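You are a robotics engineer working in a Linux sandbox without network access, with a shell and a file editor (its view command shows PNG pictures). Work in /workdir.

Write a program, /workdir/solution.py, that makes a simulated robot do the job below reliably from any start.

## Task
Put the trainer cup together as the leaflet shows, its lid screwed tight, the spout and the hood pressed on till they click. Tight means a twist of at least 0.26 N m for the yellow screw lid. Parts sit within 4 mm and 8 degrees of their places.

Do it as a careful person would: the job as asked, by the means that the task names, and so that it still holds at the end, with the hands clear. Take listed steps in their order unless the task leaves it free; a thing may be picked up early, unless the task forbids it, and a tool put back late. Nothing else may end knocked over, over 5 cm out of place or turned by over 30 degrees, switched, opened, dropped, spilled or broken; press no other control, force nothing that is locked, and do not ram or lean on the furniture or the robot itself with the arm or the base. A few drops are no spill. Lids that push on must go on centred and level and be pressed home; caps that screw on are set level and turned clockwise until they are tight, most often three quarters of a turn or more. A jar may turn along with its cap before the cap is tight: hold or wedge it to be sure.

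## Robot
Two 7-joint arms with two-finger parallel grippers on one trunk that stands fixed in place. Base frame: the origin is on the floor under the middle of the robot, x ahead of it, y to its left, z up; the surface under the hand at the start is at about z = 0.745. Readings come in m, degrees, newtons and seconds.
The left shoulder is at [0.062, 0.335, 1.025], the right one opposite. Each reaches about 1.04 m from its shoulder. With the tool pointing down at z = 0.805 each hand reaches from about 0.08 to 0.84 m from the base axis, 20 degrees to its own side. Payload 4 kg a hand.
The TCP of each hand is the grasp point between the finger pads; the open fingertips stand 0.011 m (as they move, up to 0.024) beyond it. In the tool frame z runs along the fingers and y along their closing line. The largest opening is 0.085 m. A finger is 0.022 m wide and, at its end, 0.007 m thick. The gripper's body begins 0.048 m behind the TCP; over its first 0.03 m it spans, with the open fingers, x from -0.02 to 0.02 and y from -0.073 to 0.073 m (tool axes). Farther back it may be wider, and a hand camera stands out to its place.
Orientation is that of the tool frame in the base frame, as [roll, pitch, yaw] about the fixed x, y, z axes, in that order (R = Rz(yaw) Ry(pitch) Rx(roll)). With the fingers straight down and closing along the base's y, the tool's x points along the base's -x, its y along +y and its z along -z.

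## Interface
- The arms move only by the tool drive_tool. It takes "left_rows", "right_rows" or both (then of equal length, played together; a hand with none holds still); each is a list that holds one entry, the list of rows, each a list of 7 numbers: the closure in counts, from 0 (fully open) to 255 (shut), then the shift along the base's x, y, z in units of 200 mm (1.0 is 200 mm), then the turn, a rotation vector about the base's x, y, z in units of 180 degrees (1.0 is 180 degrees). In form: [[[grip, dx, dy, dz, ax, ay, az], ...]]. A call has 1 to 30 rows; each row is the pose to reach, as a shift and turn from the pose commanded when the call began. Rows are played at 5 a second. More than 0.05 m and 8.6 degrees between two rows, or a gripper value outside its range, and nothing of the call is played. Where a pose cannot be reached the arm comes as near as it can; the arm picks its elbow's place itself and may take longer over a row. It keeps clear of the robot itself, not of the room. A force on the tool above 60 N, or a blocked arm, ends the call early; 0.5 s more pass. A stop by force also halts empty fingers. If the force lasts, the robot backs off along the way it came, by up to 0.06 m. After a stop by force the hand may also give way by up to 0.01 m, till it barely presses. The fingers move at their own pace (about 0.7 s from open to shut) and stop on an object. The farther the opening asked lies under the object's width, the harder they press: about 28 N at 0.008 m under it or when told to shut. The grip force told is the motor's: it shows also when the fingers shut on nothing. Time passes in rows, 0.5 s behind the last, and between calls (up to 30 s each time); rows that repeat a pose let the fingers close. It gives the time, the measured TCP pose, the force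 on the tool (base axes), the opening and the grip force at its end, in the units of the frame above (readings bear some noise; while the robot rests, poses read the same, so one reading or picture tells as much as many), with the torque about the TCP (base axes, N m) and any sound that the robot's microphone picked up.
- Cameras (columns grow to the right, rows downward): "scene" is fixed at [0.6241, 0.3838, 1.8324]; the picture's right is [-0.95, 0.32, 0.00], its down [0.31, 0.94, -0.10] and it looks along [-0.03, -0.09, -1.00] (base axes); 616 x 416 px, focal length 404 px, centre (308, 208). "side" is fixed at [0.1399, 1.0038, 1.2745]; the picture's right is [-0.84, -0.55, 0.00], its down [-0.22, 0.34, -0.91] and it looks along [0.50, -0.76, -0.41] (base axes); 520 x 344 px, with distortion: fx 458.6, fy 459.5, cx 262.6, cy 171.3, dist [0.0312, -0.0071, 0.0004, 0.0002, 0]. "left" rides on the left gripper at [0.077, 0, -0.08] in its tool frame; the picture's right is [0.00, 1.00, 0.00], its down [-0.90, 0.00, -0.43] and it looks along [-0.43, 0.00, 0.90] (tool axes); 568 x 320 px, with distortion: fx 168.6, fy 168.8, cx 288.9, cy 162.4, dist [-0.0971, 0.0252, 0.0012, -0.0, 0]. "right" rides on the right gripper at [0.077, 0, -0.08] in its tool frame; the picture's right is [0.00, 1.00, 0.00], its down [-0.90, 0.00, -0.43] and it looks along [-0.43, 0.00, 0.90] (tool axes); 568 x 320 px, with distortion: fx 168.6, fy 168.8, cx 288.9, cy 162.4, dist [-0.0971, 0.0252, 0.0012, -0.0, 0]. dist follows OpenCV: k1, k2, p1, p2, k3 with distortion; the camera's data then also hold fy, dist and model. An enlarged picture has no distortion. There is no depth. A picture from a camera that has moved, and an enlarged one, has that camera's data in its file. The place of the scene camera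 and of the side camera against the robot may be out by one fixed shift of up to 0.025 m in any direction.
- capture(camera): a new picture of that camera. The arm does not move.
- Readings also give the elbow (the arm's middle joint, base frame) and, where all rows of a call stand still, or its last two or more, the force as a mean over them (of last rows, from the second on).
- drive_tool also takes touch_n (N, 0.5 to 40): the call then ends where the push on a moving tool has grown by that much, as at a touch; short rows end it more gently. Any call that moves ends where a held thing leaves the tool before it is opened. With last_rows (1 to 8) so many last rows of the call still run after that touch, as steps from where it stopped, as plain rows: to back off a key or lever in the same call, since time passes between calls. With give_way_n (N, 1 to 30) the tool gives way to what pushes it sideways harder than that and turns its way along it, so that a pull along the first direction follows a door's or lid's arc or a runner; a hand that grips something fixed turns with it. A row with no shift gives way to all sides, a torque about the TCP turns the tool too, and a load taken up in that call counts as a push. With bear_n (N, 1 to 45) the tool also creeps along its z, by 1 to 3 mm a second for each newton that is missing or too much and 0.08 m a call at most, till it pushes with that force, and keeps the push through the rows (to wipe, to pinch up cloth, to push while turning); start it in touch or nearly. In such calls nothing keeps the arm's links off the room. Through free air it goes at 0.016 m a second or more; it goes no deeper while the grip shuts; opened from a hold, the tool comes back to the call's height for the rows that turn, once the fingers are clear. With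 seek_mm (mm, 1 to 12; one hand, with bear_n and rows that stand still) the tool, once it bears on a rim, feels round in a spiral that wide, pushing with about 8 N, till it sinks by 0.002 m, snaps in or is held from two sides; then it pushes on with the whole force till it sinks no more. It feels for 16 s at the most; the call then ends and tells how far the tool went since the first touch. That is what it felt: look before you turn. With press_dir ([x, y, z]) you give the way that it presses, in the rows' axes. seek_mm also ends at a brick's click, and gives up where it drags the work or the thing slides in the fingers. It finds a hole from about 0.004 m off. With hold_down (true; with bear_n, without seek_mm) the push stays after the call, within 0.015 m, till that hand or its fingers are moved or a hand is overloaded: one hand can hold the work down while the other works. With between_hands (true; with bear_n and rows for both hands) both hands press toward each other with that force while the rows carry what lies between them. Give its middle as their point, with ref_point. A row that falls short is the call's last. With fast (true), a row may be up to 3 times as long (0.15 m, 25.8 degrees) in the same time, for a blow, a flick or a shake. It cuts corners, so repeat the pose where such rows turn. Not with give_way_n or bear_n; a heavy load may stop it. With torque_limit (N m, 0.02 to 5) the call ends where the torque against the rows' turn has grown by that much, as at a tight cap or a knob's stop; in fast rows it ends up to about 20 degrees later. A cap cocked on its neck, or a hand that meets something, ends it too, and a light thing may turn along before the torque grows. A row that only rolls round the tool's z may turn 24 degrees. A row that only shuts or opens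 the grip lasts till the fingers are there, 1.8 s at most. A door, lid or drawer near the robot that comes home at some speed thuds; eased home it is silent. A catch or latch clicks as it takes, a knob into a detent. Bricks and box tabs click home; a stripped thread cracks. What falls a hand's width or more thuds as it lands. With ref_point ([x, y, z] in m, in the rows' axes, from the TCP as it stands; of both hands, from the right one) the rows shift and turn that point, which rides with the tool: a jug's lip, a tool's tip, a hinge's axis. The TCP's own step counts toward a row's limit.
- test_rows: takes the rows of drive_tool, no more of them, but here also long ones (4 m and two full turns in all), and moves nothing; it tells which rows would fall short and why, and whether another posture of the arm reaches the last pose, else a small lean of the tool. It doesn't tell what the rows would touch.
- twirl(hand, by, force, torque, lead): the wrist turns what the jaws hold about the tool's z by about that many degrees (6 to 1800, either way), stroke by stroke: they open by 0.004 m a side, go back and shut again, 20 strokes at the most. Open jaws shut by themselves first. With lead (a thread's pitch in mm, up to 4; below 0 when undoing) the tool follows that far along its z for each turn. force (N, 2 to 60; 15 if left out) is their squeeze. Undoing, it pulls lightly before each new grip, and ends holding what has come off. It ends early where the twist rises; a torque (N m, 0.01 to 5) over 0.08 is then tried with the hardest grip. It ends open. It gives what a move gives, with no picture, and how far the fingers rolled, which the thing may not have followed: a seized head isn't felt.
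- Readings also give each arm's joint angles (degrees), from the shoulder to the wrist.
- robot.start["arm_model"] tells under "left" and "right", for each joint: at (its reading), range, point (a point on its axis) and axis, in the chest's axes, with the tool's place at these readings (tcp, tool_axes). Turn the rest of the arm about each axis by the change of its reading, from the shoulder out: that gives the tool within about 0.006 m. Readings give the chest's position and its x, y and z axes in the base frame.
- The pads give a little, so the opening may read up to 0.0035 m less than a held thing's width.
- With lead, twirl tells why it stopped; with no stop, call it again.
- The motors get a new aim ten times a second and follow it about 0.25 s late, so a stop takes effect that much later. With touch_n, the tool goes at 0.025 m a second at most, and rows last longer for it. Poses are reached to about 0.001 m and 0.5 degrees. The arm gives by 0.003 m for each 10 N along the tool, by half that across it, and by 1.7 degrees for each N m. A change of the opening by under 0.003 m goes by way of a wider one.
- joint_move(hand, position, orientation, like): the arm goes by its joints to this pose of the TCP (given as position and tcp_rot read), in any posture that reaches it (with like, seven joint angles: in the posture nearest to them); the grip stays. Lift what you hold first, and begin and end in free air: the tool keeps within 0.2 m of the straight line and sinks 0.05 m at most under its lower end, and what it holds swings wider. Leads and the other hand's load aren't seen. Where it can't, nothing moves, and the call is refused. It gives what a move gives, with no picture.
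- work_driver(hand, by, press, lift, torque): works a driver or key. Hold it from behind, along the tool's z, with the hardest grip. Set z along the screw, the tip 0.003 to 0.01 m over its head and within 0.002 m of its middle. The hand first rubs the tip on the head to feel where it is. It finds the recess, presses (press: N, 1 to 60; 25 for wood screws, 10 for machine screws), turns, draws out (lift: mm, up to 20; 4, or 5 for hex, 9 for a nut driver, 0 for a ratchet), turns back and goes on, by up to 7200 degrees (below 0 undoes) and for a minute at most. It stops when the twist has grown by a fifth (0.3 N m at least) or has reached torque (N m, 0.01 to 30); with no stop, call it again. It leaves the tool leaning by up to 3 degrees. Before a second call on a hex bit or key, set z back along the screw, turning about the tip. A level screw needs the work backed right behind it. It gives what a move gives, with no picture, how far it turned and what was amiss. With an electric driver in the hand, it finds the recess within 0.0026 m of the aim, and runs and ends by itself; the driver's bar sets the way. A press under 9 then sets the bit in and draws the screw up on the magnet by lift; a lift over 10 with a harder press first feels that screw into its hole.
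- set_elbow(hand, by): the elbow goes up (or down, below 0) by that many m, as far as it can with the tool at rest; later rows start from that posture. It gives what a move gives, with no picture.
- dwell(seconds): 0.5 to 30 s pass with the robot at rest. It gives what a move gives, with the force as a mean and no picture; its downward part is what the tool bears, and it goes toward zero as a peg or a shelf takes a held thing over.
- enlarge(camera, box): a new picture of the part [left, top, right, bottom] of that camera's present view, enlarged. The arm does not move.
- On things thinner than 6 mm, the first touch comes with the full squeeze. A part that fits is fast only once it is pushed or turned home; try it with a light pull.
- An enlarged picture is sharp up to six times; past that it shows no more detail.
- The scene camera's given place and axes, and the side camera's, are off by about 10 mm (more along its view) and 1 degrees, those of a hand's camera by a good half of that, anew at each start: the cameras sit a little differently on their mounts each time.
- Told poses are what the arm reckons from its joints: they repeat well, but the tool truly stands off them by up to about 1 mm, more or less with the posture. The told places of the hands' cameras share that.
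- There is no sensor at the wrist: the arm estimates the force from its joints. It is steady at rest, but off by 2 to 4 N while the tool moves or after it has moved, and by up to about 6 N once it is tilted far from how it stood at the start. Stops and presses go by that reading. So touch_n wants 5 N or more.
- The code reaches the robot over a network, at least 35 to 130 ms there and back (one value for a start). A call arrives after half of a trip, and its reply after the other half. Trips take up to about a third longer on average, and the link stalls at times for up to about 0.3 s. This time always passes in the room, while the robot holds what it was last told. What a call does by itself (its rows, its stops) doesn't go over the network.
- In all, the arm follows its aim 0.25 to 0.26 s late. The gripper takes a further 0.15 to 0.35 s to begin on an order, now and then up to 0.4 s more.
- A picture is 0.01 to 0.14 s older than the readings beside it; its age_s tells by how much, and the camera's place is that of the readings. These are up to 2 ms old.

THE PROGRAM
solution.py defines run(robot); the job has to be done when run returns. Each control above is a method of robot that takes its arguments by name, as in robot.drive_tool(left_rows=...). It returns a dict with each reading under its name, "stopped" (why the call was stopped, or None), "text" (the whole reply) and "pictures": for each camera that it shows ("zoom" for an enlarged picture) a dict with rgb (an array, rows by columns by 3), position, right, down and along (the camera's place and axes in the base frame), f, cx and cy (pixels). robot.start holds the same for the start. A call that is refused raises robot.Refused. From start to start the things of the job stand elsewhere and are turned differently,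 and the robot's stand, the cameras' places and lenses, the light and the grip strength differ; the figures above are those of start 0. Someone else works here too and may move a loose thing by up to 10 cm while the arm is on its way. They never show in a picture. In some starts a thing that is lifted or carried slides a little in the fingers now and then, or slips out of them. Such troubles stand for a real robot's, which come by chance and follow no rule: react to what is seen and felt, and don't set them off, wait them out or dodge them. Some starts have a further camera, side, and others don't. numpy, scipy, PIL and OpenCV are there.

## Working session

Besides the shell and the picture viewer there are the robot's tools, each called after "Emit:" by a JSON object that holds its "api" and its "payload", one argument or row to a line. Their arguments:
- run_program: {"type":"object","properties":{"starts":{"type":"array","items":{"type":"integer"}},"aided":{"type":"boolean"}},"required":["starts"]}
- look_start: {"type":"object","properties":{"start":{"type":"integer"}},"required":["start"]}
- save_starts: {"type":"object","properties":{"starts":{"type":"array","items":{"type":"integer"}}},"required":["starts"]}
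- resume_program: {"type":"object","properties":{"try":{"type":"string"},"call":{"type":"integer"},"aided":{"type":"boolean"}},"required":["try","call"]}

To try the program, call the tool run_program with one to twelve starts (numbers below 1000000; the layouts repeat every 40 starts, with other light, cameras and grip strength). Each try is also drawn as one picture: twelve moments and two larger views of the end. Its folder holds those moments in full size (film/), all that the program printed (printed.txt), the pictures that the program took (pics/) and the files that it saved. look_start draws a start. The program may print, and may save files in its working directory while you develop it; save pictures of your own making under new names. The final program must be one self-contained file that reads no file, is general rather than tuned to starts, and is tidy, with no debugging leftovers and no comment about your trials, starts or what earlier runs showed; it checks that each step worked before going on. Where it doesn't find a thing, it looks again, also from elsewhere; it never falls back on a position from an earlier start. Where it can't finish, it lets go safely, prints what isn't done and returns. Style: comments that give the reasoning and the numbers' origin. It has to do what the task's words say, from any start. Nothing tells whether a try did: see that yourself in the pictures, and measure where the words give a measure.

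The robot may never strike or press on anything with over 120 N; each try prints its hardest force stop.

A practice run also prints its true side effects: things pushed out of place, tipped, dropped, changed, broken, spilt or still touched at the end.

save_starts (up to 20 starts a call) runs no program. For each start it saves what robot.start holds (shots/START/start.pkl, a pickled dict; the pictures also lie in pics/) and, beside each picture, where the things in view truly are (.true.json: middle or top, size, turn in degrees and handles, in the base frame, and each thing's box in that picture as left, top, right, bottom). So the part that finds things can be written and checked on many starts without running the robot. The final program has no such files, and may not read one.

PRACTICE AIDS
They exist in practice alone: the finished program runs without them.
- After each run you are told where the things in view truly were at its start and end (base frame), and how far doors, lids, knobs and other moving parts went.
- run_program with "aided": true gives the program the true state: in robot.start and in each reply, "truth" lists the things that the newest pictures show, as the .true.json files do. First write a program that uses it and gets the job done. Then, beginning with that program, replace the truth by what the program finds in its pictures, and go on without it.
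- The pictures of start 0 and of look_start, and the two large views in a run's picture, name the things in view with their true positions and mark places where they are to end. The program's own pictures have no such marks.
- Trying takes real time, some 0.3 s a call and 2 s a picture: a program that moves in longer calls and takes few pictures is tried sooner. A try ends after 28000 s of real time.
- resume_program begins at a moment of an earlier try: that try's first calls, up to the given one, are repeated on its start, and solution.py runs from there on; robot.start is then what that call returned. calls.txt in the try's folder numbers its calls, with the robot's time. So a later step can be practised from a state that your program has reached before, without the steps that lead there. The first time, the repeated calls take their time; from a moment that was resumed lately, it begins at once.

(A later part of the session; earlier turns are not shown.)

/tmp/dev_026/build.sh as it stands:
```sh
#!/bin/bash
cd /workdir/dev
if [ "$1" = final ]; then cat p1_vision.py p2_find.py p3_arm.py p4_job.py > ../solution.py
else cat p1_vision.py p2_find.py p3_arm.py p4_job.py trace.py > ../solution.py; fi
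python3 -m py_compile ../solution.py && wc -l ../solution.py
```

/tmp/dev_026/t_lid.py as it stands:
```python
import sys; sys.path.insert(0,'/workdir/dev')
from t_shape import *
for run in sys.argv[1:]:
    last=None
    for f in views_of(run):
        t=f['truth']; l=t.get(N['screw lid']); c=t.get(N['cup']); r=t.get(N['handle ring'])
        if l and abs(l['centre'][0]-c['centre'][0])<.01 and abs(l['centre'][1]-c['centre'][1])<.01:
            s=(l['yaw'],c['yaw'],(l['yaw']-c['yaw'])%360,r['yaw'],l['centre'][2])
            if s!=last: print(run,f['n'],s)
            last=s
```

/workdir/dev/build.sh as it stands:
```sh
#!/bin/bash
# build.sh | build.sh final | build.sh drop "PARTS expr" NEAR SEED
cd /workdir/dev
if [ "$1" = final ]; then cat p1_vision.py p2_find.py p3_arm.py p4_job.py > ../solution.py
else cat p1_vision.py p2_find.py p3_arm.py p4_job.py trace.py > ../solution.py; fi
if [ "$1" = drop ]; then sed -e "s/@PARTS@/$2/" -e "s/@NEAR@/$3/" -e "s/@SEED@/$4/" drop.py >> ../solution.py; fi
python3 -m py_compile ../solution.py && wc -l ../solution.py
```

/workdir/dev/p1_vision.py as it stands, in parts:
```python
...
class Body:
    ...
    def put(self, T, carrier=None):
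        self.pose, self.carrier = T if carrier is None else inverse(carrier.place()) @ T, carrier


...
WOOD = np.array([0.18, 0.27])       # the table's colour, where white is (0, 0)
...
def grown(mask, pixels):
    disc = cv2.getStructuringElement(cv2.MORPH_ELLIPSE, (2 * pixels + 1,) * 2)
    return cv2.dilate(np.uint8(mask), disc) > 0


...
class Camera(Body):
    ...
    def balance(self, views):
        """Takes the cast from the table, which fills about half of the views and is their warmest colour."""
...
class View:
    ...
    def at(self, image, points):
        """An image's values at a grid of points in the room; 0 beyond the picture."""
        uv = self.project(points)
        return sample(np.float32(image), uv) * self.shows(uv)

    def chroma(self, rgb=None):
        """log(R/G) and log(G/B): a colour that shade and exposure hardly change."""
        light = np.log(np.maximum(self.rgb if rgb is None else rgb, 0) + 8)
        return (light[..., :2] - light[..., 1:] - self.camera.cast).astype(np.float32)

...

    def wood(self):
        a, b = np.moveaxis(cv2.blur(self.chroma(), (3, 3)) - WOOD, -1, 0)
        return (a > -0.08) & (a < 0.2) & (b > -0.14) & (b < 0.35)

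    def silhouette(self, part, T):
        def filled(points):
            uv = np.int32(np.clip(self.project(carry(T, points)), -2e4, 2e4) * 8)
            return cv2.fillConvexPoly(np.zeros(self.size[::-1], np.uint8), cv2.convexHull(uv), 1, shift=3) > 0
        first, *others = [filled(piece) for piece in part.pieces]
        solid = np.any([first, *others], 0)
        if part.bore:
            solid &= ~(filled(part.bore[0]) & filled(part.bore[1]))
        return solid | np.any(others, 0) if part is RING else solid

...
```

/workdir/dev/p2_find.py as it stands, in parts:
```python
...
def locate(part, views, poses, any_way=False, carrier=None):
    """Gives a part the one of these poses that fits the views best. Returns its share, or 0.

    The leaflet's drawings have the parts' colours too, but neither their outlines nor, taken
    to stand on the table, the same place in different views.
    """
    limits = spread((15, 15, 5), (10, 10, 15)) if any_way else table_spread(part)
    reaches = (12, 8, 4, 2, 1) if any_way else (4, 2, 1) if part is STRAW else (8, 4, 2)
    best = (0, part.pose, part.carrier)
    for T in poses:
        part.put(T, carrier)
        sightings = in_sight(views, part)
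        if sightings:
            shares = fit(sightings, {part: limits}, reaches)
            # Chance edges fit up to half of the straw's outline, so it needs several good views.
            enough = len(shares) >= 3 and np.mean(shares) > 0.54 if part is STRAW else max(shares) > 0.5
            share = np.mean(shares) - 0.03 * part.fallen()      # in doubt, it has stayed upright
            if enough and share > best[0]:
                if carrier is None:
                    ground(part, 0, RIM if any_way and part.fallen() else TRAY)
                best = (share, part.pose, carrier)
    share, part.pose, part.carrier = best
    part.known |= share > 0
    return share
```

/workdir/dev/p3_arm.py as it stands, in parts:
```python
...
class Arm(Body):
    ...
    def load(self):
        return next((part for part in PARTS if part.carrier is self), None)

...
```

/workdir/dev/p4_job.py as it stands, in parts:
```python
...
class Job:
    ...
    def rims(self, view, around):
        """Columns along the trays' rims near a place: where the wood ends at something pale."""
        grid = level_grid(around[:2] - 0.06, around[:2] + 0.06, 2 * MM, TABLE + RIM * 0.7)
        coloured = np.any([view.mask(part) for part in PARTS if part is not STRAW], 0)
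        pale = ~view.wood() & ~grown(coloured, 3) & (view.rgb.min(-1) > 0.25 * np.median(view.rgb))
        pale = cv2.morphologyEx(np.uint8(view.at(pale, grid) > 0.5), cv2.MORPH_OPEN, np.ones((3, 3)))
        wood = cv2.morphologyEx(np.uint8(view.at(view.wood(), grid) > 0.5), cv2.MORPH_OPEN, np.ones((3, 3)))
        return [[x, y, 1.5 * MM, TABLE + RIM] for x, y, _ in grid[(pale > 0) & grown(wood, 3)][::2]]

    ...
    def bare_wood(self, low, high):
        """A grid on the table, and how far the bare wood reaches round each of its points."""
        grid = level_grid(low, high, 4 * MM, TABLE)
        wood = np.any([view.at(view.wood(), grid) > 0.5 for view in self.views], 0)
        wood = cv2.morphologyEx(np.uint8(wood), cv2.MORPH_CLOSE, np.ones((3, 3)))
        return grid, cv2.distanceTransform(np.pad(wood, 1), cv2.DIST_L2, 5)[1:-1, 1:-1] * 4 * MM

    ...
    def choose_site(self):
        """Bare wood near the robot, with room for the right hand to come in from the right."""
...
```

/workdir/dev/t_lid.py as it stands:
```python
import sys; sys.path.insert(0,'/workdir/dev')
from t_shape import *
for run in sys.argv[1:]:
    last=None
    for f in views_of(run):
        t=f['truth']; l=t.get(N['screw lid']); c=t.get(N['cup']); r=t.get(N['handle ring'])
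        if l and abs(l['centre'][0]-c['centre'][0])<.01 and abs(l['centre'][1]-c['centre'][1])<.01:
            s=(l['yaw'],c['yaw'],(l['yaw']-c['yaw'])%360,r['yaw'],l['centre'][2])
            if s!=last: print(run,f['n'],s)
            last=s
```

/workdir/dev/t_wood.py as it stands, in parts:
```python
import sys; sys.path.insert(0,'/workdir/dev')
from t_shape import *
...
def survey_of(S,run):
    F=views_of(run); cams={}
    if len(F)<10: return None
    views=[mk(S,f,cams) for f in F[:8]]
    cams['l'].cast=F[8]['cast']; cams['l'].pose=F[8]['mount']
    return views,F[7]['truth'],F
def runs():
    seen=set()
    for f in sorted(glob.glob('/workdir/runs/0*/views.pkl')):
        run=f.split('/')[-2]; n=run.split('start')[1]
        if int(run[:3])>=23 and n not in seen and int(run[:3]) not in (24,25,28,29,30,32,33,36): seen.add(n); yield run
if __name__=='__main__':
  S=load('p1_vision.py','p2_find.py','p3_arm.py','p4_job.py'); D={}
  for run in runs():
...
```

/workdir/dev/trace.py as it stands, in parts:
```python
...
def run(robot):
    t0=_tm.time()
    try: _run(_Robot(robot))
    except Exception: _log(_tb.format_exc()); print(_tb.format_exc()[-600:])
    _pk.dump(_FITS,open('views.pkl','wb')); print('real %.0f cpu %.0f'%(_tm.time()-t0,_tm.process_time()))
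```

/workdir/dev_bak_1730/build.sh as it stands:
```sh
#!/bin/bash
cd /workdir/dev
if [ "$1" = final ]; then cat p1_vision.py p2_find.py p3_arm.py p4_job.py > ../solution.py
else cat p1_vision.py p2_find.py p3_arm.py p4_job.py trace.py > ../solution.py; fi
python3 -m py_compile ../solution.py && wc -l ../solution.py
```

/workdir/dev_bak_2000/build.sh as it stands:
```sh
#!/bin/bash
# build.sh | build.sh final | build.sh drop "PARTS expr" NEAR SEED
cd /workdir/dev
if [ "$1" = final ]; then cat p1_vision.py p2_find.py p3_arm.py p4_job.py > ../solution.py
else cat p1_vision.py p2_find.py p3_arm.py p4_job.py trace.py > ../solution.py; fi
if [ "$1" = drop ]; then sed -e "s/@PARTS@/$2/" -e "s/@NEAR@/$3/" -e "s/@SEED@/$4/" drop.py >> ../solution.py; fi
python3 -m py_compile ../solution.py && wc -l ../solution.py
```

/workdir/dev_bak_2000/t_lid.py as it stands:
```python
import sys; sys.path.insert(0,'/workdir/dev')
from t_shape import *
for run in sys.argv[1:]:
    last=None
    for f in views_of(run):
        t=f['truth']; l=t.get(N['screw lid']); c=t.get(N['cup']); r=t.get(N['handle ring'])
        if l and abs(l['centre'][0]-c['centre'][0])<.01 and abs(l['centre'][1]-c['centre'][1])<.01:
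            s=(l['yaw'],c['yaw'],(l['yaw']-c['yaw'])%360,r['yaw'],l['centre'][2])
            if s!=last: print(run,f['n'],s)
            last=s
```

View /tmp/a.png

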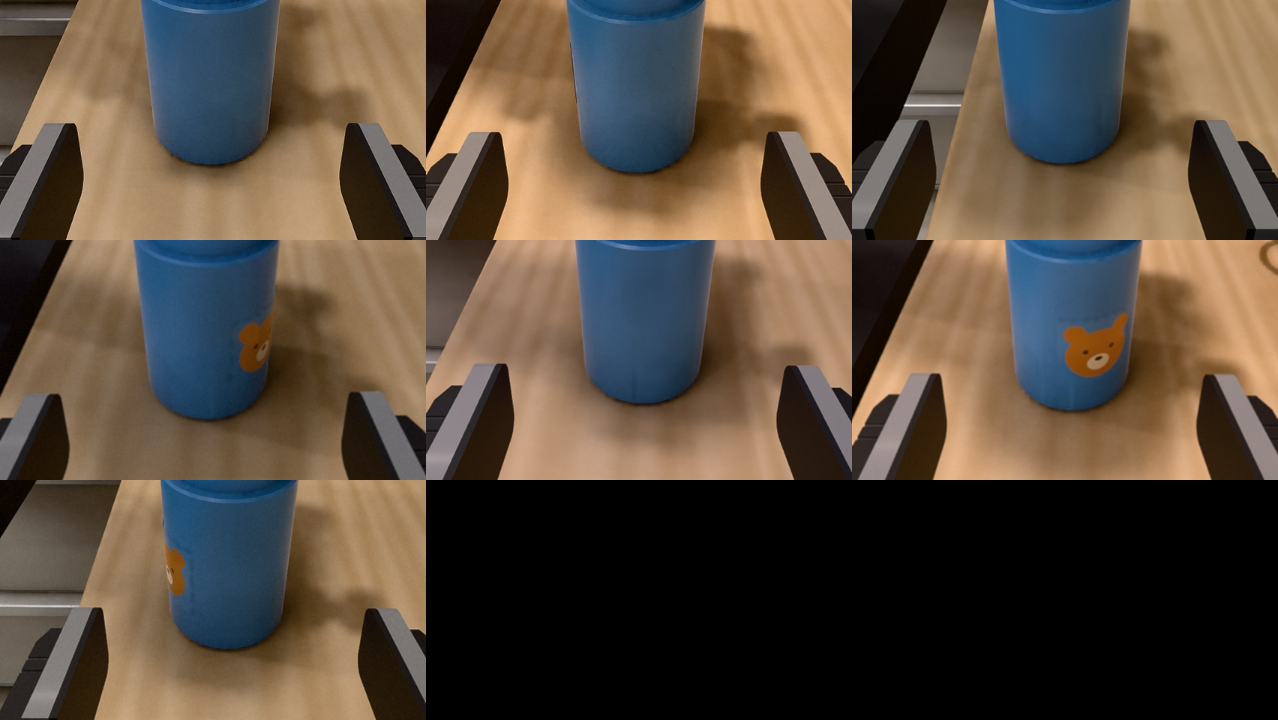

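```bash
cd /workdir && cat > /tmp/site.py <<'EOF'
import sys; sys.path.insert(0,'/workdir/dev')
from t_wood import *
S=load('p1_vision.py','p2_find.py','p3_arm.py','p4_job.py'); ims=[]
class R: start=pickle.load(open('/workdir/shots/1/start.pkl','rb'))
J=S.Job(R)
for run in runs():
    r=survey_of(S,run)
    if not r: continue
    views,tr,F=r; views[0].camera.balance(views); J.views=views
    for p in S.PARTS: p.put(F[8]['parts'][p.name]); p.known=True
    g,free=J.bare_wood((0.1,-0.25),(0.8,0.85))
    im=np.uint8(np.clip(free*2500,0,200)+55*(free>0)); im=cv2.cvtColor(im,cv2.COLOR_GRAY2BGR)
    try: s=J.choose_site(); cv2.circle(im,(int((s[0]-.1)/.004),int((s[1]+.25)/.004)),7,(0,0,255),1)
    except S.Trouble: print(run,'no site')
    im=np.ascontiguousarray(im[::-1,::-1].swapaxes(0,1)); cv2.putText(im,run.split('start')[1],(3,14),0,.5,(0,255,255)); ims.append(cv2.resize(im,None,fx=.75,fy=.75,interpolation=cv2.INTER_AREA))
ims+= [ims[0]*0]*(-len(ims)%6)
cv2.imwrite('/tmp/a.png',np.vstack([np.hstack(ims[i:i+6]) for i in range(0,len(ims),6)]))
EOF
python3 /tmp/site.py
```

```text
(no output)
```

View /tmp/a.png

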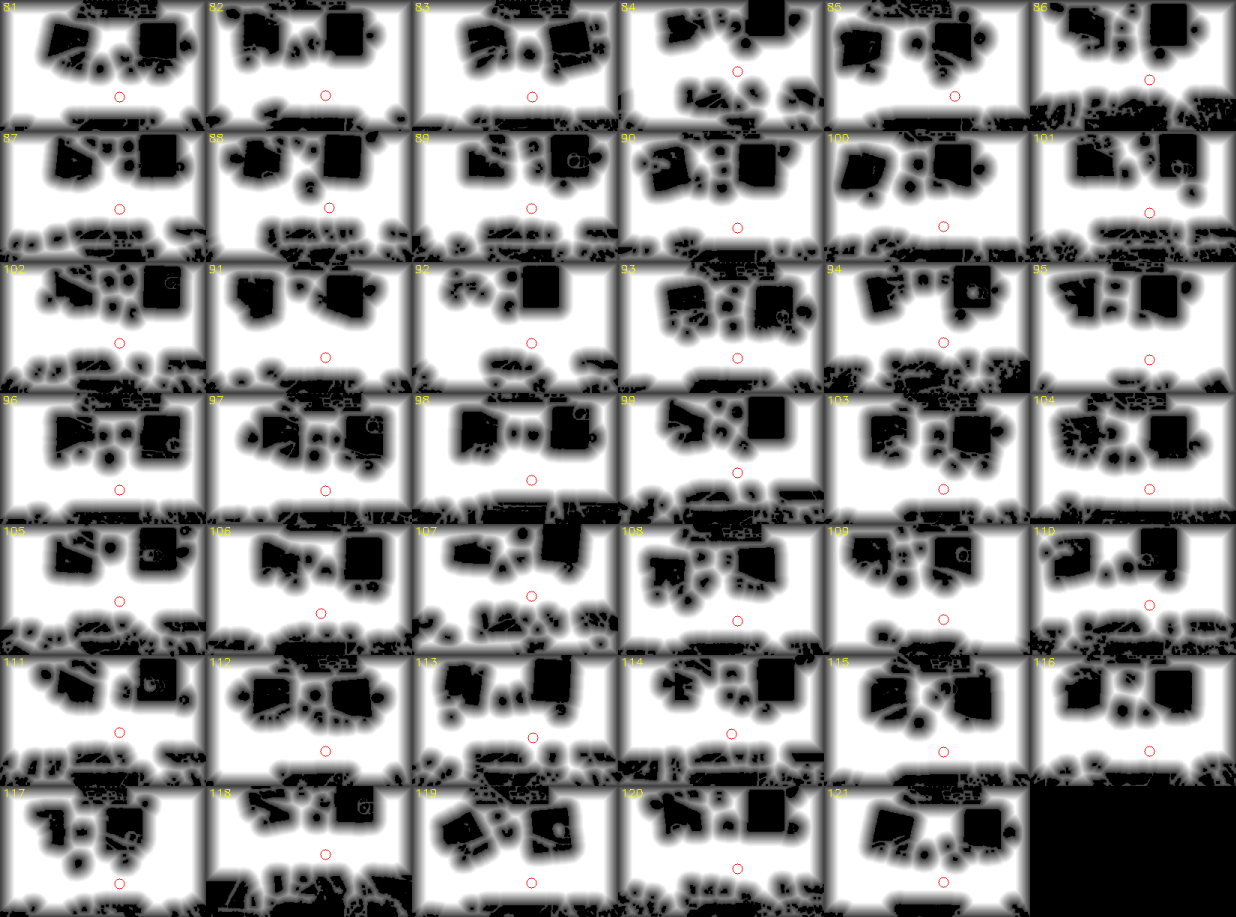

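```bash
cd /workdir && python3 - <<'EOF'
p='dev/p1_vision.py'; s=open(p).read()
old=s[s.index('    def wood(self):'):s.index('    def silhouette(')]
new='''    def lit(self):
        """Where there is light enough to tell a colour: not on the black fingers, nor under the table."""
        return self.rgb[..., 1] > 0.2 * np.percentile(self.rgb[..., 1], 75)

    def wood(self):
        a, b = np.moveaxis(cv2.blur(self.chroma(), (3, 3)) - WOOD, -1, 0)
        return (a > -0.08) & (a < 0.2) & (b > -0.14) & (b < 0.35) & self.lit()

'''
s=s.replace(old,new); open(p,'w').write(s)
p='dev/p4_job.py'; s=open(p).read()
s=s.replace("""        wood = np.any([view.at(view.wood(), grid) > 0.5 for view in self.views], 0)
        wood = cv2.morphologyEx(np.uint8(wood), cv2.MORPH_CLOSE, np.ones((3, 3)))
""","""        votes = np.sum([view.at(view.wood() - 0.45 * view.lit(), grid) for view in self.views], 0)
        wood = cv2.morphologyEx(np.uint8(votes > 0.5), cv2.MORPH_CLOSE, np.ones((3, 3)))
""")
s=s.replace("pale = ~view.wood() & ~grown(coloured, 3) & (view.rgb.min(-1) > 0.25 * np.median(view.rgb))","pale = ~view.wood() & ~grown(coloured, 3) & view.lit()")
open(p,'w').write(s)
EOF
sed -i 's/    except S.Trouble: print(run,.no site.)/&\n    tx=min(tr["cream tray"]["centre"][0],tr["white tray"]["centre"][0]); cv2.line(im,(int((tx-.39-.1)\/.004),0),(int((tx-.39-.1)\/.004),300),(0,255,0),1)/' /tmp/site.py; python3 /tmp/site.py
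```

```text
(no output)
```

View /tmp/a.png

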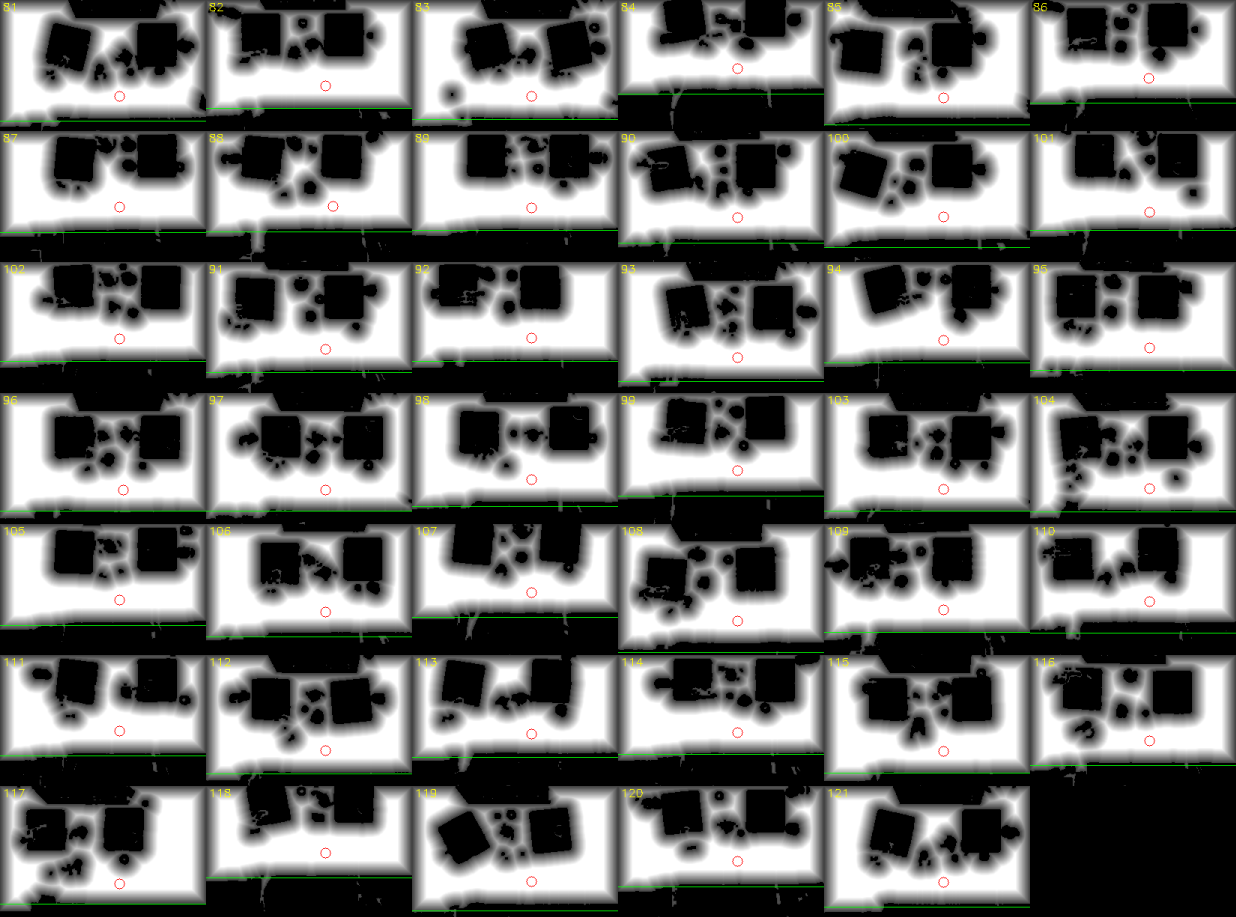

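```bash
cd /workdir && dev/build.sh
```

```text
1746 ../solution.py
```

Emit:
{"api": "run_program", "payload": {
  "starts": [121],
  "aided": true
}}

```text
start 121: the program ran to its end; ended at 518 s after 296 calls; force stops 0; side effects: none; picture: runs/038_start121/film.png
truly, at the start (base frame, m): blue trainer cup middle [0.5, 0.177, 0.799], turned 128.0 degrees; orange handle ring middle [0.449, 0.526, 0.775], turned 132.0 degrees; green fruit basket middle [0.431, 0.314, 0.777], turned -128.0 degrees; white inner straw middle [0.579, 0.424, 0.813], turned 77.0 degrees; pink seal ring middle [0.43, 0.0, 0.753], turned 15.0 degrees; yellow screw lid middle [0.553, -0.116, 0.767], turned 50.0 degrees; teal spout middle [0.417, 0.15, 0.763], turned 75.0 degrees; purple hood middle [0.606, -0.03, 0.772], turned 90.0 degrees; cream tray middle [0.545, 0.478, 0.764], turned -103.0 degrees; white tray middle [0.561, 0.015, 0.751], turned -90.0 degrees
truly, at the end (base frame, m): blue trainer cup middle [0.283, 0.204, 0.799], turned -6.0 degrees; orange handle ring middle [0.282, 0.204, 0.809], turned 174.0 degrees; green fruit basket middle [0.284, 0.205, 0.83], turned -136.0 degrees; white inner straw middle [0.284, 0.204, 0.817], turned 63.0 degrees; pink seal ring middle [0.284, 0.205, 0.862], turned 100.0 degrees; yellow screw lid middle [0.283, 0.204, 0.862], turned -86.0 degrees; teal spout middle [0.283, 0.204, 0.89], turned 103.0 degrees; purple hood middle [0.283, 0.204, 0.895], turned 124.0 degrees; cream tray middle [0.545, 0.478, 0.764], turned -103.0 degrees; trainer cup leaflet middle [0.794, 0.23, 0.878], turned -90.0 degrees
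The trainer cup is together.
real 910 cpu 24
```

```bash
cd /workdir && python3 dev/t_lid.py 038_start121; dev/build.sh drop "[p.name for p in PARTS]" 0.35 1
```

```text
038_start121 154 (112.0, -2.0, 114.0, 178.0, 0.924)
038_start121 157 (112.0, -2.0, 114.0, 178.0, 0.912)
038_start121 163 (112.0, -2.0, 114.0, 178.0, 0.868)
038_start121 236 (-86.0, -6.0, 280.0, 174.0, 0.862)
1780 ../solution.py
```

Emit:
{"api": "run_program", "payload": {
  "starts": [122,123,124,125,126,127],
  "aided": true
}}

```text
start 122: the program ran to its end; ended at 53 s after 27 calls; force stops 0; side effects: none; picture: runs/039_start122/film.png
truly, at the start (base frame, m): blue trainer cup middle [0.562, 0.276, 0.799], turned -11.0 degrees; orange handle ring middle [0.504, 0.573, 0.775], turned 115.0 degrees; green fruit basket middle [0.713, 0.681, 0.777], turned 154.0 degrees; white inner straw middle [0.656, 0.5, 0.813], turned 90.0 degrees; pink seal ring middle [0.67, 0.331, 0.751], turned -55.0 degrees; yellow screw lid middle [0.519, 0.376, 0.767], turned -75.0 degrees; teal spout middle [0.606, -0.02, 0.763], turned -133.0 degrees; purple hood middle [0.552, 0.054, 0.772], turned 65.0 degrees; cream tray middle [0.611, 0.545, 0.764], turned -90.0 degrees; white tray middle [0.611, 0.115, 0.751], turned -90.0 degrees
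truly, at the end (base frame, m): blue trainer cup middle [0.427, 0.235, 0.799], turned -8.0 degrees; orange handle ring middle [0.504, 0.573, 0.775], turned 115.0 degrees; green fruit basket middle [0.713, 0.681, 0.777], turned 154.0 degrees; white inner straw middle [0.656, 0.5, 0.813], turned 90.0 degrees; pink seal ring middle [0.67, 0.331, 0.751], turned -55.0 degrees; yellow screw lid middle [0.519, 0.376, 0.767], turned -75.0 degrees; teal spout middle [0.606, -0.02, 0.763], turned -133.0 degrees; purple hood middle [0.552, 0.054, 0.772], turned 65.0 degrees; cream tray middle [0.611, 0.545, 0.764], turned -90.0 degrees; trainer cup leaflet middle [0.836, 0.315, 0.878], turned -90.0 degrees; white tray middle [0.611, 0.115, 0.751], turned -90.0 degrees
While standing the cup: the left hand was stopped (forced drop of cup).
ce_cup
    self.pick(CUP)
    ~~~~~~~~~^^^^^
  File "solution.py", line 1732, in g
    r=f(s,*a,**k)
  File "solution.py", line 1136, in pick
    self.stand_up(part)
    ~~~~~~~~~~~~~^^^^^^
  File "solution.py", line 1732, in g
    r=f(s,*a,**k)
  File "solution.py", line 1298, in stand_up
    self.search(part)
    ~~~~~~~~~~~^^^^^^
  File "solution.py", line 1732, in g
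    r=f(s,*a,**k)
  File "solution.py", line 1046, in search
    for places in [nearby] * part.known + [WIDER, SURVEY]:
                  ~~~~~~~~~^~~~~~~~~~~~
TypeError: can't multiply sequence by non-int of type 'numpy.bool'

real 75 cpu 7

start 123: the program ran to its end; ended at 65 s after 36 calls; force stops 0; side effects: none; picture: runs/039_start123/film.png
truly, at the start (base frame, m): blue trainer cup middle [0.512, 0.22, 0.799], turned -103.0 degrees; orange handle ring middle [0.463, 0.343, 0.773], turned 134.0 degrees; green fruit basket middle [0.554, 0.499, 0.78], turned 91.0 degrees; white inner straw middle [0.603, 0.401, 0.813], turned 102.0 degrees; pink seal ring middle [0.649, -0.113, 0.751], turned -162.0 degrees; yellow screw lid middle [0.546, -0.126, 0.767], turned 97.0 degrees; teal spout middle [0.415, 0.088, 0.763], turned 142.0 degrees; purple hood middle [0.626, 0.078, 0.772], turned -122.0 degrees; cream tray middle [0.55, 0.436, 0.764], turned -78.0 degrees; white tray middle [0.561, 0.015, 0.751], turned -78.0 degrees; trainer cup leaflet middle [0.794, 0.23, 0.878], turned -90.0 degrees
truly, at the end (base frame, m): blue trainer cup middle [0.321, 0.214, 0.799], turned -91.0 degrees; orange handle ring middle [0.463, 0.343, 0.773], turned 134.0 degrees; green fruit basket middle [0.554, 0.499, 0.78], turned 91.0 degrees; white inner straw middle [0.603, 0.401, 0.813], turned 102.0 degrees; pink seal ring middle [0.649, -0.113, 0.751], turned -162.0 degrees; yellow screw lid middle [0.546, -0.126, 0.767], turned 97.0 degrees; teal spout middle [0.415, 0.088, 0.763], turned 142.0 degrees; purple hood middle [0.626, 0.078, 0.772], turned -122.0 degrees; cream tray middle [0.55, 0.436, 0.764], turned -78.0 degrees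; trainer cup leaflet middle [0.794, 0.23, 0.878], turned -90.0 degrees
While standing the cup: the left hand was stopped (forced drop of cup).
ce_cup
    self.pick(CUP)
    ~~~~~~~~~^^^^^
  File "solution.py", line 1732, in g
    r=f(s,*a,**k)
  File "solution.py", line 1136, in pick
    self.stand_up(part)
    ~~~~~~~~~~~~~^^^^^^
  File "solution.py", line 1732, in g
    r=f(s,*a,**k)
  File "solution.py", line 1298, in stand_up
    self.search(part)
    ~~~~~~~~~~~^^^^^^
  File "solution.py", line 1732, in g
    r=f(s,*a,**k)
  File "solution.py", line 1046, in search
    for places in [nearby] * part.known + [WIDER, SURVEY]:
                  ~~~~~~~~~^~~~~~~~~~~~
TypeError: can't multiply sequence by non-int of type 'numpy.bool'

real 87 cpu 9

start 124: the program ran to its end; ended at 53 s after 27 calls; force stops 0; side effects: none; picture: runs/039_start124/film.png
truly, at the start (base frame, m): blue trainer cup middle [0.653, 0.221, 0.799], turned -86.0 degrees; orange handle ring middle [0.59, 0.349, 0.773], turned 115.0 degrees; green fruit basket middle [0.596, 0.545, 0.78], turned -116.0 degrees; white inner straw middle [0.742, 0.446, 0.813], turned 100.0 degrees; pink seal ring middle [0.694, 0.301, 0.751], turned -46.0 degrees; yellow screw lid middle [0.686, -0.078, 0.767], turned -29.0 degrees; teal spout middle [0.783, 0.146, 0.767], turned 171.0 degrees; purple hood middle [0.567, 0.169, 0.768], turned 140.0 degrees
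truly, at the end (base frame, m): blue trainer cup middle [0.646, 0.224, 0.799], turned -86.0 degrees; orange handle ring middle [0.59, 0.349, 0.773], turned 115.0 degrees; green fruit basket middle [0.596, 0.545, 0.78], turned -116.0 degrees; white inner straw middle [0.742, 0.446, 0.813], turned 100.0 degrees; pink seal ring middle [0.694, 0.301, 0.751], turned -46.0 degrees; yellow screw lid middle [0.686, -0.078, 0.767], turned -29.0 degrees; teal spout middle [0.783, 0.146, 0.767], turned 171.0 degrees; purple hood middle [0.567, 0.169, 0.768], turned 140.0 degrees; cream tray middle [0.69, 0.483, 0.764], turned -80.0 degrees
While standing the cup: the left hand was stopped (forced drop of cup).
ce_cup
    self.pick(CUP)
    ~~~~~~~~~^^^^^
  File "solution.py", line 1732, in g
    r=f(s,*a,**k)
  File "solution.py", line 1136, in pick
    self.stand_up(part)
    ~~~~~~~~~~~~~^^^^^^
  File "solution.py", line 1732, in g
    r=f(s,*a,**k)
  File "solution.py", line 1298, in stand_up
    self.search(part)
    ~~~~~~~~~~~^^^^^^
  File "solution.py", line 1732, in g
    r=f(s,*a,**k)
  File "solution.py", line 1046, in search
    for places in [nearby] * part.known + [WIDER, SURVEY]:
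                  ~~~~~~~~~^~~~~~~~~~~~
TypeError: can't multiply sequence by non-int of type 'numpy.bool'

real 79 cpu 8

start 125: the program ran to its end; ended at 54 s after 27 calls; force stops 0; side effects: none; picture: runs/039_start125/film.png
truly, at the start (base frame, m): blue trainer cup middle [0.563, 0.352, 0.799], turned -139.0 degrees; orange handle ring middle [0.438, 0.329, 0.773], turned -23.0 degrees; green fruit basket middle [0.597, 0.697, 0.78], turned 118.0 degrees; white inner straw middle [0.563, 0.583, 0.813], turned 84.0 degrees; pink seal ring middle [0.415, 0.215, 0.751], turned 131.0 degrees; yellow screw lid middle [0.591, 0.024, 0.767], turned 56.0 degrees; teal spout middle [0.552, 0.224, 0.767], turned 71.0 degrees; purple hood middle [0.705, 0.107, 0.768], turned 69.0 degrees; cream tray middle [0.523, 0.633, 0.764], turned -96.0 degrees; white tray middle [0.561, 0.165, 0.751], turned -90.0 degrees
truly, at the end (base frame, m): blue trainer cup middle [0.351, 0.208, 0.799], turned -141.0 degrees; orange handle ring middle [0.438, 0.329, 0.773], turned -23.0 degrees; green fruit basket middle [0.597, 0.697, 0.78], turned 118.0 degrees; white inner straw middle [0.563, 0.583, 0.813], turned 84.0 degrees; pink seal ring middle [0.415, 0.215, 0.751], turned 131.0 degrees; yellow screw lid middle [0.591, 0.024, 0.767], turned 56.0 degrees; teal spout middle [0.552, 0.224, 0.767], turned 71.0 degrees; purple hood middle [0.705, 0.107, 0.768], turned 69.0 degrees; cream tray middle [0.523, 0.633, 0.764], turned -96.0 degrees; trainer cup leaflet middle [0.797, 0.372, 0.878], turned -91.0 degrees; white tray middle [0.561, 0.165, 0.751], turned -90.0 degrees
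While standing the cup: the left hand was stopped (forced drop of cup).
ce_cup
    self.pick(CUP)
    ~~~~~~~~~^^^^^
  File "solution.py", line 1732, in g
    r=f(s,*a,**k)
  File "solution.py", line 1136, in pick
    self.stand_up(part)
    ~~~~~~~~~~~~~^^^^^^
  File "solution.py", line 1732, in g
    r=f(s,*a,**k)
  File "solution.py", line 1298, in stand_up
    self.search(part)
    ~~~~~~~~~~~^^^^^^
  File "solution.py", line 1732, in g
    r=f(s,*a,**k)
  File "solution.py", line 1046, in search
    for places in [nearby] * part.known + [WIDER, SURVEY]:
                  ~~~~~~~~~^~~~~~~~~~~~
TypeError: can't multiply sequence by non-int of type 'numpy.bool'

real 84 cpu 8

start 126: the program ran to its end; ended at 53 s after 27 calls; force stops 0; side effects: none; picture: runs/039_start126/film.png
truly, at the start (base frame, m): blue trainer cup middle [0.667, 0.35, 0.799], turned 70.0 degrees; orange handle ring middle [0.566, 0.545, 0.777], turned 107.0 degrees; green fruit basket middle [0.749, 0.682, 0.777], turned 72.0 degrees; white inner straw middle [0.685, 0.493, 0.813], turned 90.0 degrees; pink seal ring middle [0.747, 0.301, 0.751], turned 90.0 degrees; yellow screw lid middle [0.55, 0.359, 0.767], turned -6.0 degrees; teal spout middle [0.636, -0.024, 0.763], turned -104.0 degrees; purple hood middle [0.513, 0.157, 0.768], turned -104.0 degrees; cream tray middle [0.64, 0.538, 0.764], turned -90.0 degrees; white tray middle [0.661, 0.115, 0.751], turned -90.0 degrees
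truly, at the end (base frame, m): blue trainer cup middle [0.407, 0.213, 0.799], turned 69.0 degrees; orange handle ring middle [0.566, 0.545, 0.777], turned 107.0 degrees; green fruit basket middle [0.749, 0.682, 0.777], turned 72.0 degrees; white inner straw middle [0.685, 0.493, 0.813], turned 90.0 degrees; pink seal ring middle [0.747, 0.301, 0.751], turned 90.0 degrees; yellow screw lid middle [0.55, 0.359, 0.767], turned -6.0 degrees; teal spout middle [0.636, -0.024, 0.763], turned -104.0 degrees; purple hood middle [0.513, 0.157, 0.768], turned -104.0 degrees; cream tray middle [0.64, 0.538, 0.764], turned -90.0 degrees; white tray middle [0.661, 0.115, 0.751], turned -90.0 degrees
While standing the cup: the left hand was stopped (forced drop of cup).
ce_cup
    self.pick(CUP)
    ~~~~~~~~~^^^^^
  File "solution.py", line 1732, in g
    r=f(s,*a,**k)
  File "solution.py", line 1136, in pick
    self.stand_up(part)
    ~~~~~~~~~~~~~^^^^^^
  File "solution.py", line 1732, in g
    r=f(s,*a,**k)
  File "solution.py", line 1298, in stand_up
    self.search(part)
    ~~~~~~~~~~~^^^^^^
  File "solution.py", line 1732, in g
    r=f(s,*a,**k)
  File "solution.py", line 1046, in search
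    for places in [nearby] * part.known + [WIDER, SURVEY]:
                  ~~~~~~~~~^~~~~~~~~~~~
TypeError: can't multiply sequence by non-int of type 'numpy.bool'

real 82 cpu 8

start 127: the program ran to its end; ended at 54 s after 28 calls; force stops 0; side effects: none; picture: runs/039_start127/film.png
truly, at the start (base frame, m): blue trainer cup middle [0.708, 0.278, 0.799], turned 135.0 degrees; orange handle ring middle [0.509, 0.48, 0.773], turned 74.0 degrees; green fruit basket middle [0.613, 0.44, 0.78], turned 145.0 degrees; white inner straw middle [0.686, 0.396, 0.813], turned 85.0 degrees; pink seal ring middle [0.604, -0.102, 0.754], turned 66.0 degrees; yellow screw lid middle [0.609, 0.162, 0.767], turned 177.0 degrees; teal spout middle [0.605, 0.064, 0.767], turned -107.0 degrees; purple hood middle [0.71, 0.165, 0.768], turned 82.0 degrees; cream tray middle [0.646, 0.445, 0.764], turned -95.0 degrees
truly, at the end (base frame, m): blue trainer cup middle [0.47, 0.227, 0.799], turned 140.0 degrees; orange handle ring middle [0.509, 0.48, 0.773], turned 74.0 degrees; green fruit basket middle [0.613, 0.44, 0.78], turned 145.0 degrees; white inner straw middle [0.686, 0.396, 0.813], turned 85.0 degrees; pink seal ring middle [0.604, -0.102, 0.754], turned 66.0 degrees; yellow screw lid middle [0.609, 0.162, 0.767], turned 177.0 degrees; teal spout middle [0.605, 0.064, 0.767], turned -107.0 degrees; purple hood middle [0.71, 0.165, 0.768], turned 82.0 degrees; cream tray middle [0.646, 0.445, 0.764], turned -95.0 degrees
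While standing the cup: the left hand was stopped (forced drop of cup).
ce_cup
    self.pick(CUP)
    ~~~~~~~~~^^^^^
  File "solution.py", line 1732, in g
    r=f(s,*a,**k)
  File "solution.py", line 1136, in pick
    self.stand_up(part)
    ~~~~~~~~~~~~~^^^^^^
  File "solution.py", line 1732, in g
    r=f(s,*a,**k)
  File "solution.py", line 1298, in stand_up
    self.search(part)
    ~~~~~~~~~~~^^^^^^
  File "solution.py", line 1732, in g
    r=f(s,*a,**k)
  File "solution.py", line 1046, in search
    for places in [nearby] * part.known + [WIDER, SURVEY]:
                  ~~~~~~~~~^~~~~~~~~~~~
TypeError: can't multiply sequence by non-int of type 'numpy.bool'

real 74 cpu 8
```

```bash
cd /workdir && sed -i 's/    part.known |= share > 0/    part.known = part.known or bool(share)/' dev/p2_find.py && sed -i 's/print(_tb.format_exc()\[-600:\])/print(_tb.format_exc()[-160:])/' dev/trace.py && grep -n "\] \* \|) \* [a-z]*ed\b" dev/p4_job.py; python3 -m pyflakes solution.py 2>/dev/null | head; dev/build.sh drop "[p.name for p in PARTS]" 0.35 1
```

```text
33:    return pose(carry(T, UP * height) - axes[:, 2] * (fingertip(part.width) - 8 * MM), axes)
66:    return pose(CUP.position() + UP * 63 * MM - axes[:, 2] * (6 * MM + back), axes)
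198:        for places in [nearby] * part.known + [WIDER, SURVEY]:
363:        return grid, cv2.distanceTransform(np.pad(wood, 1), cv2.DIST_L2, 5)[1:-1, 1:-1] * 4 * MM
406:        holds = [(0, 8), (0, 4)] + [(7, 3.5), (-7, 3.5)] * (part in (SEAL, SPOUT))
427:        left, width = self.left, SIDE_GRIP[part][2] * MM
563:                shares = fit(in_sight([view], top) + in_sight([view], RING) * ringed or [(view, CUP)],
626:        down = left.pose[2, 3] - home[2, 3] < SHORT[part] * MM
716:        slack, twists = [self.twist()], [0] * 8
1780 ../solution.py
```

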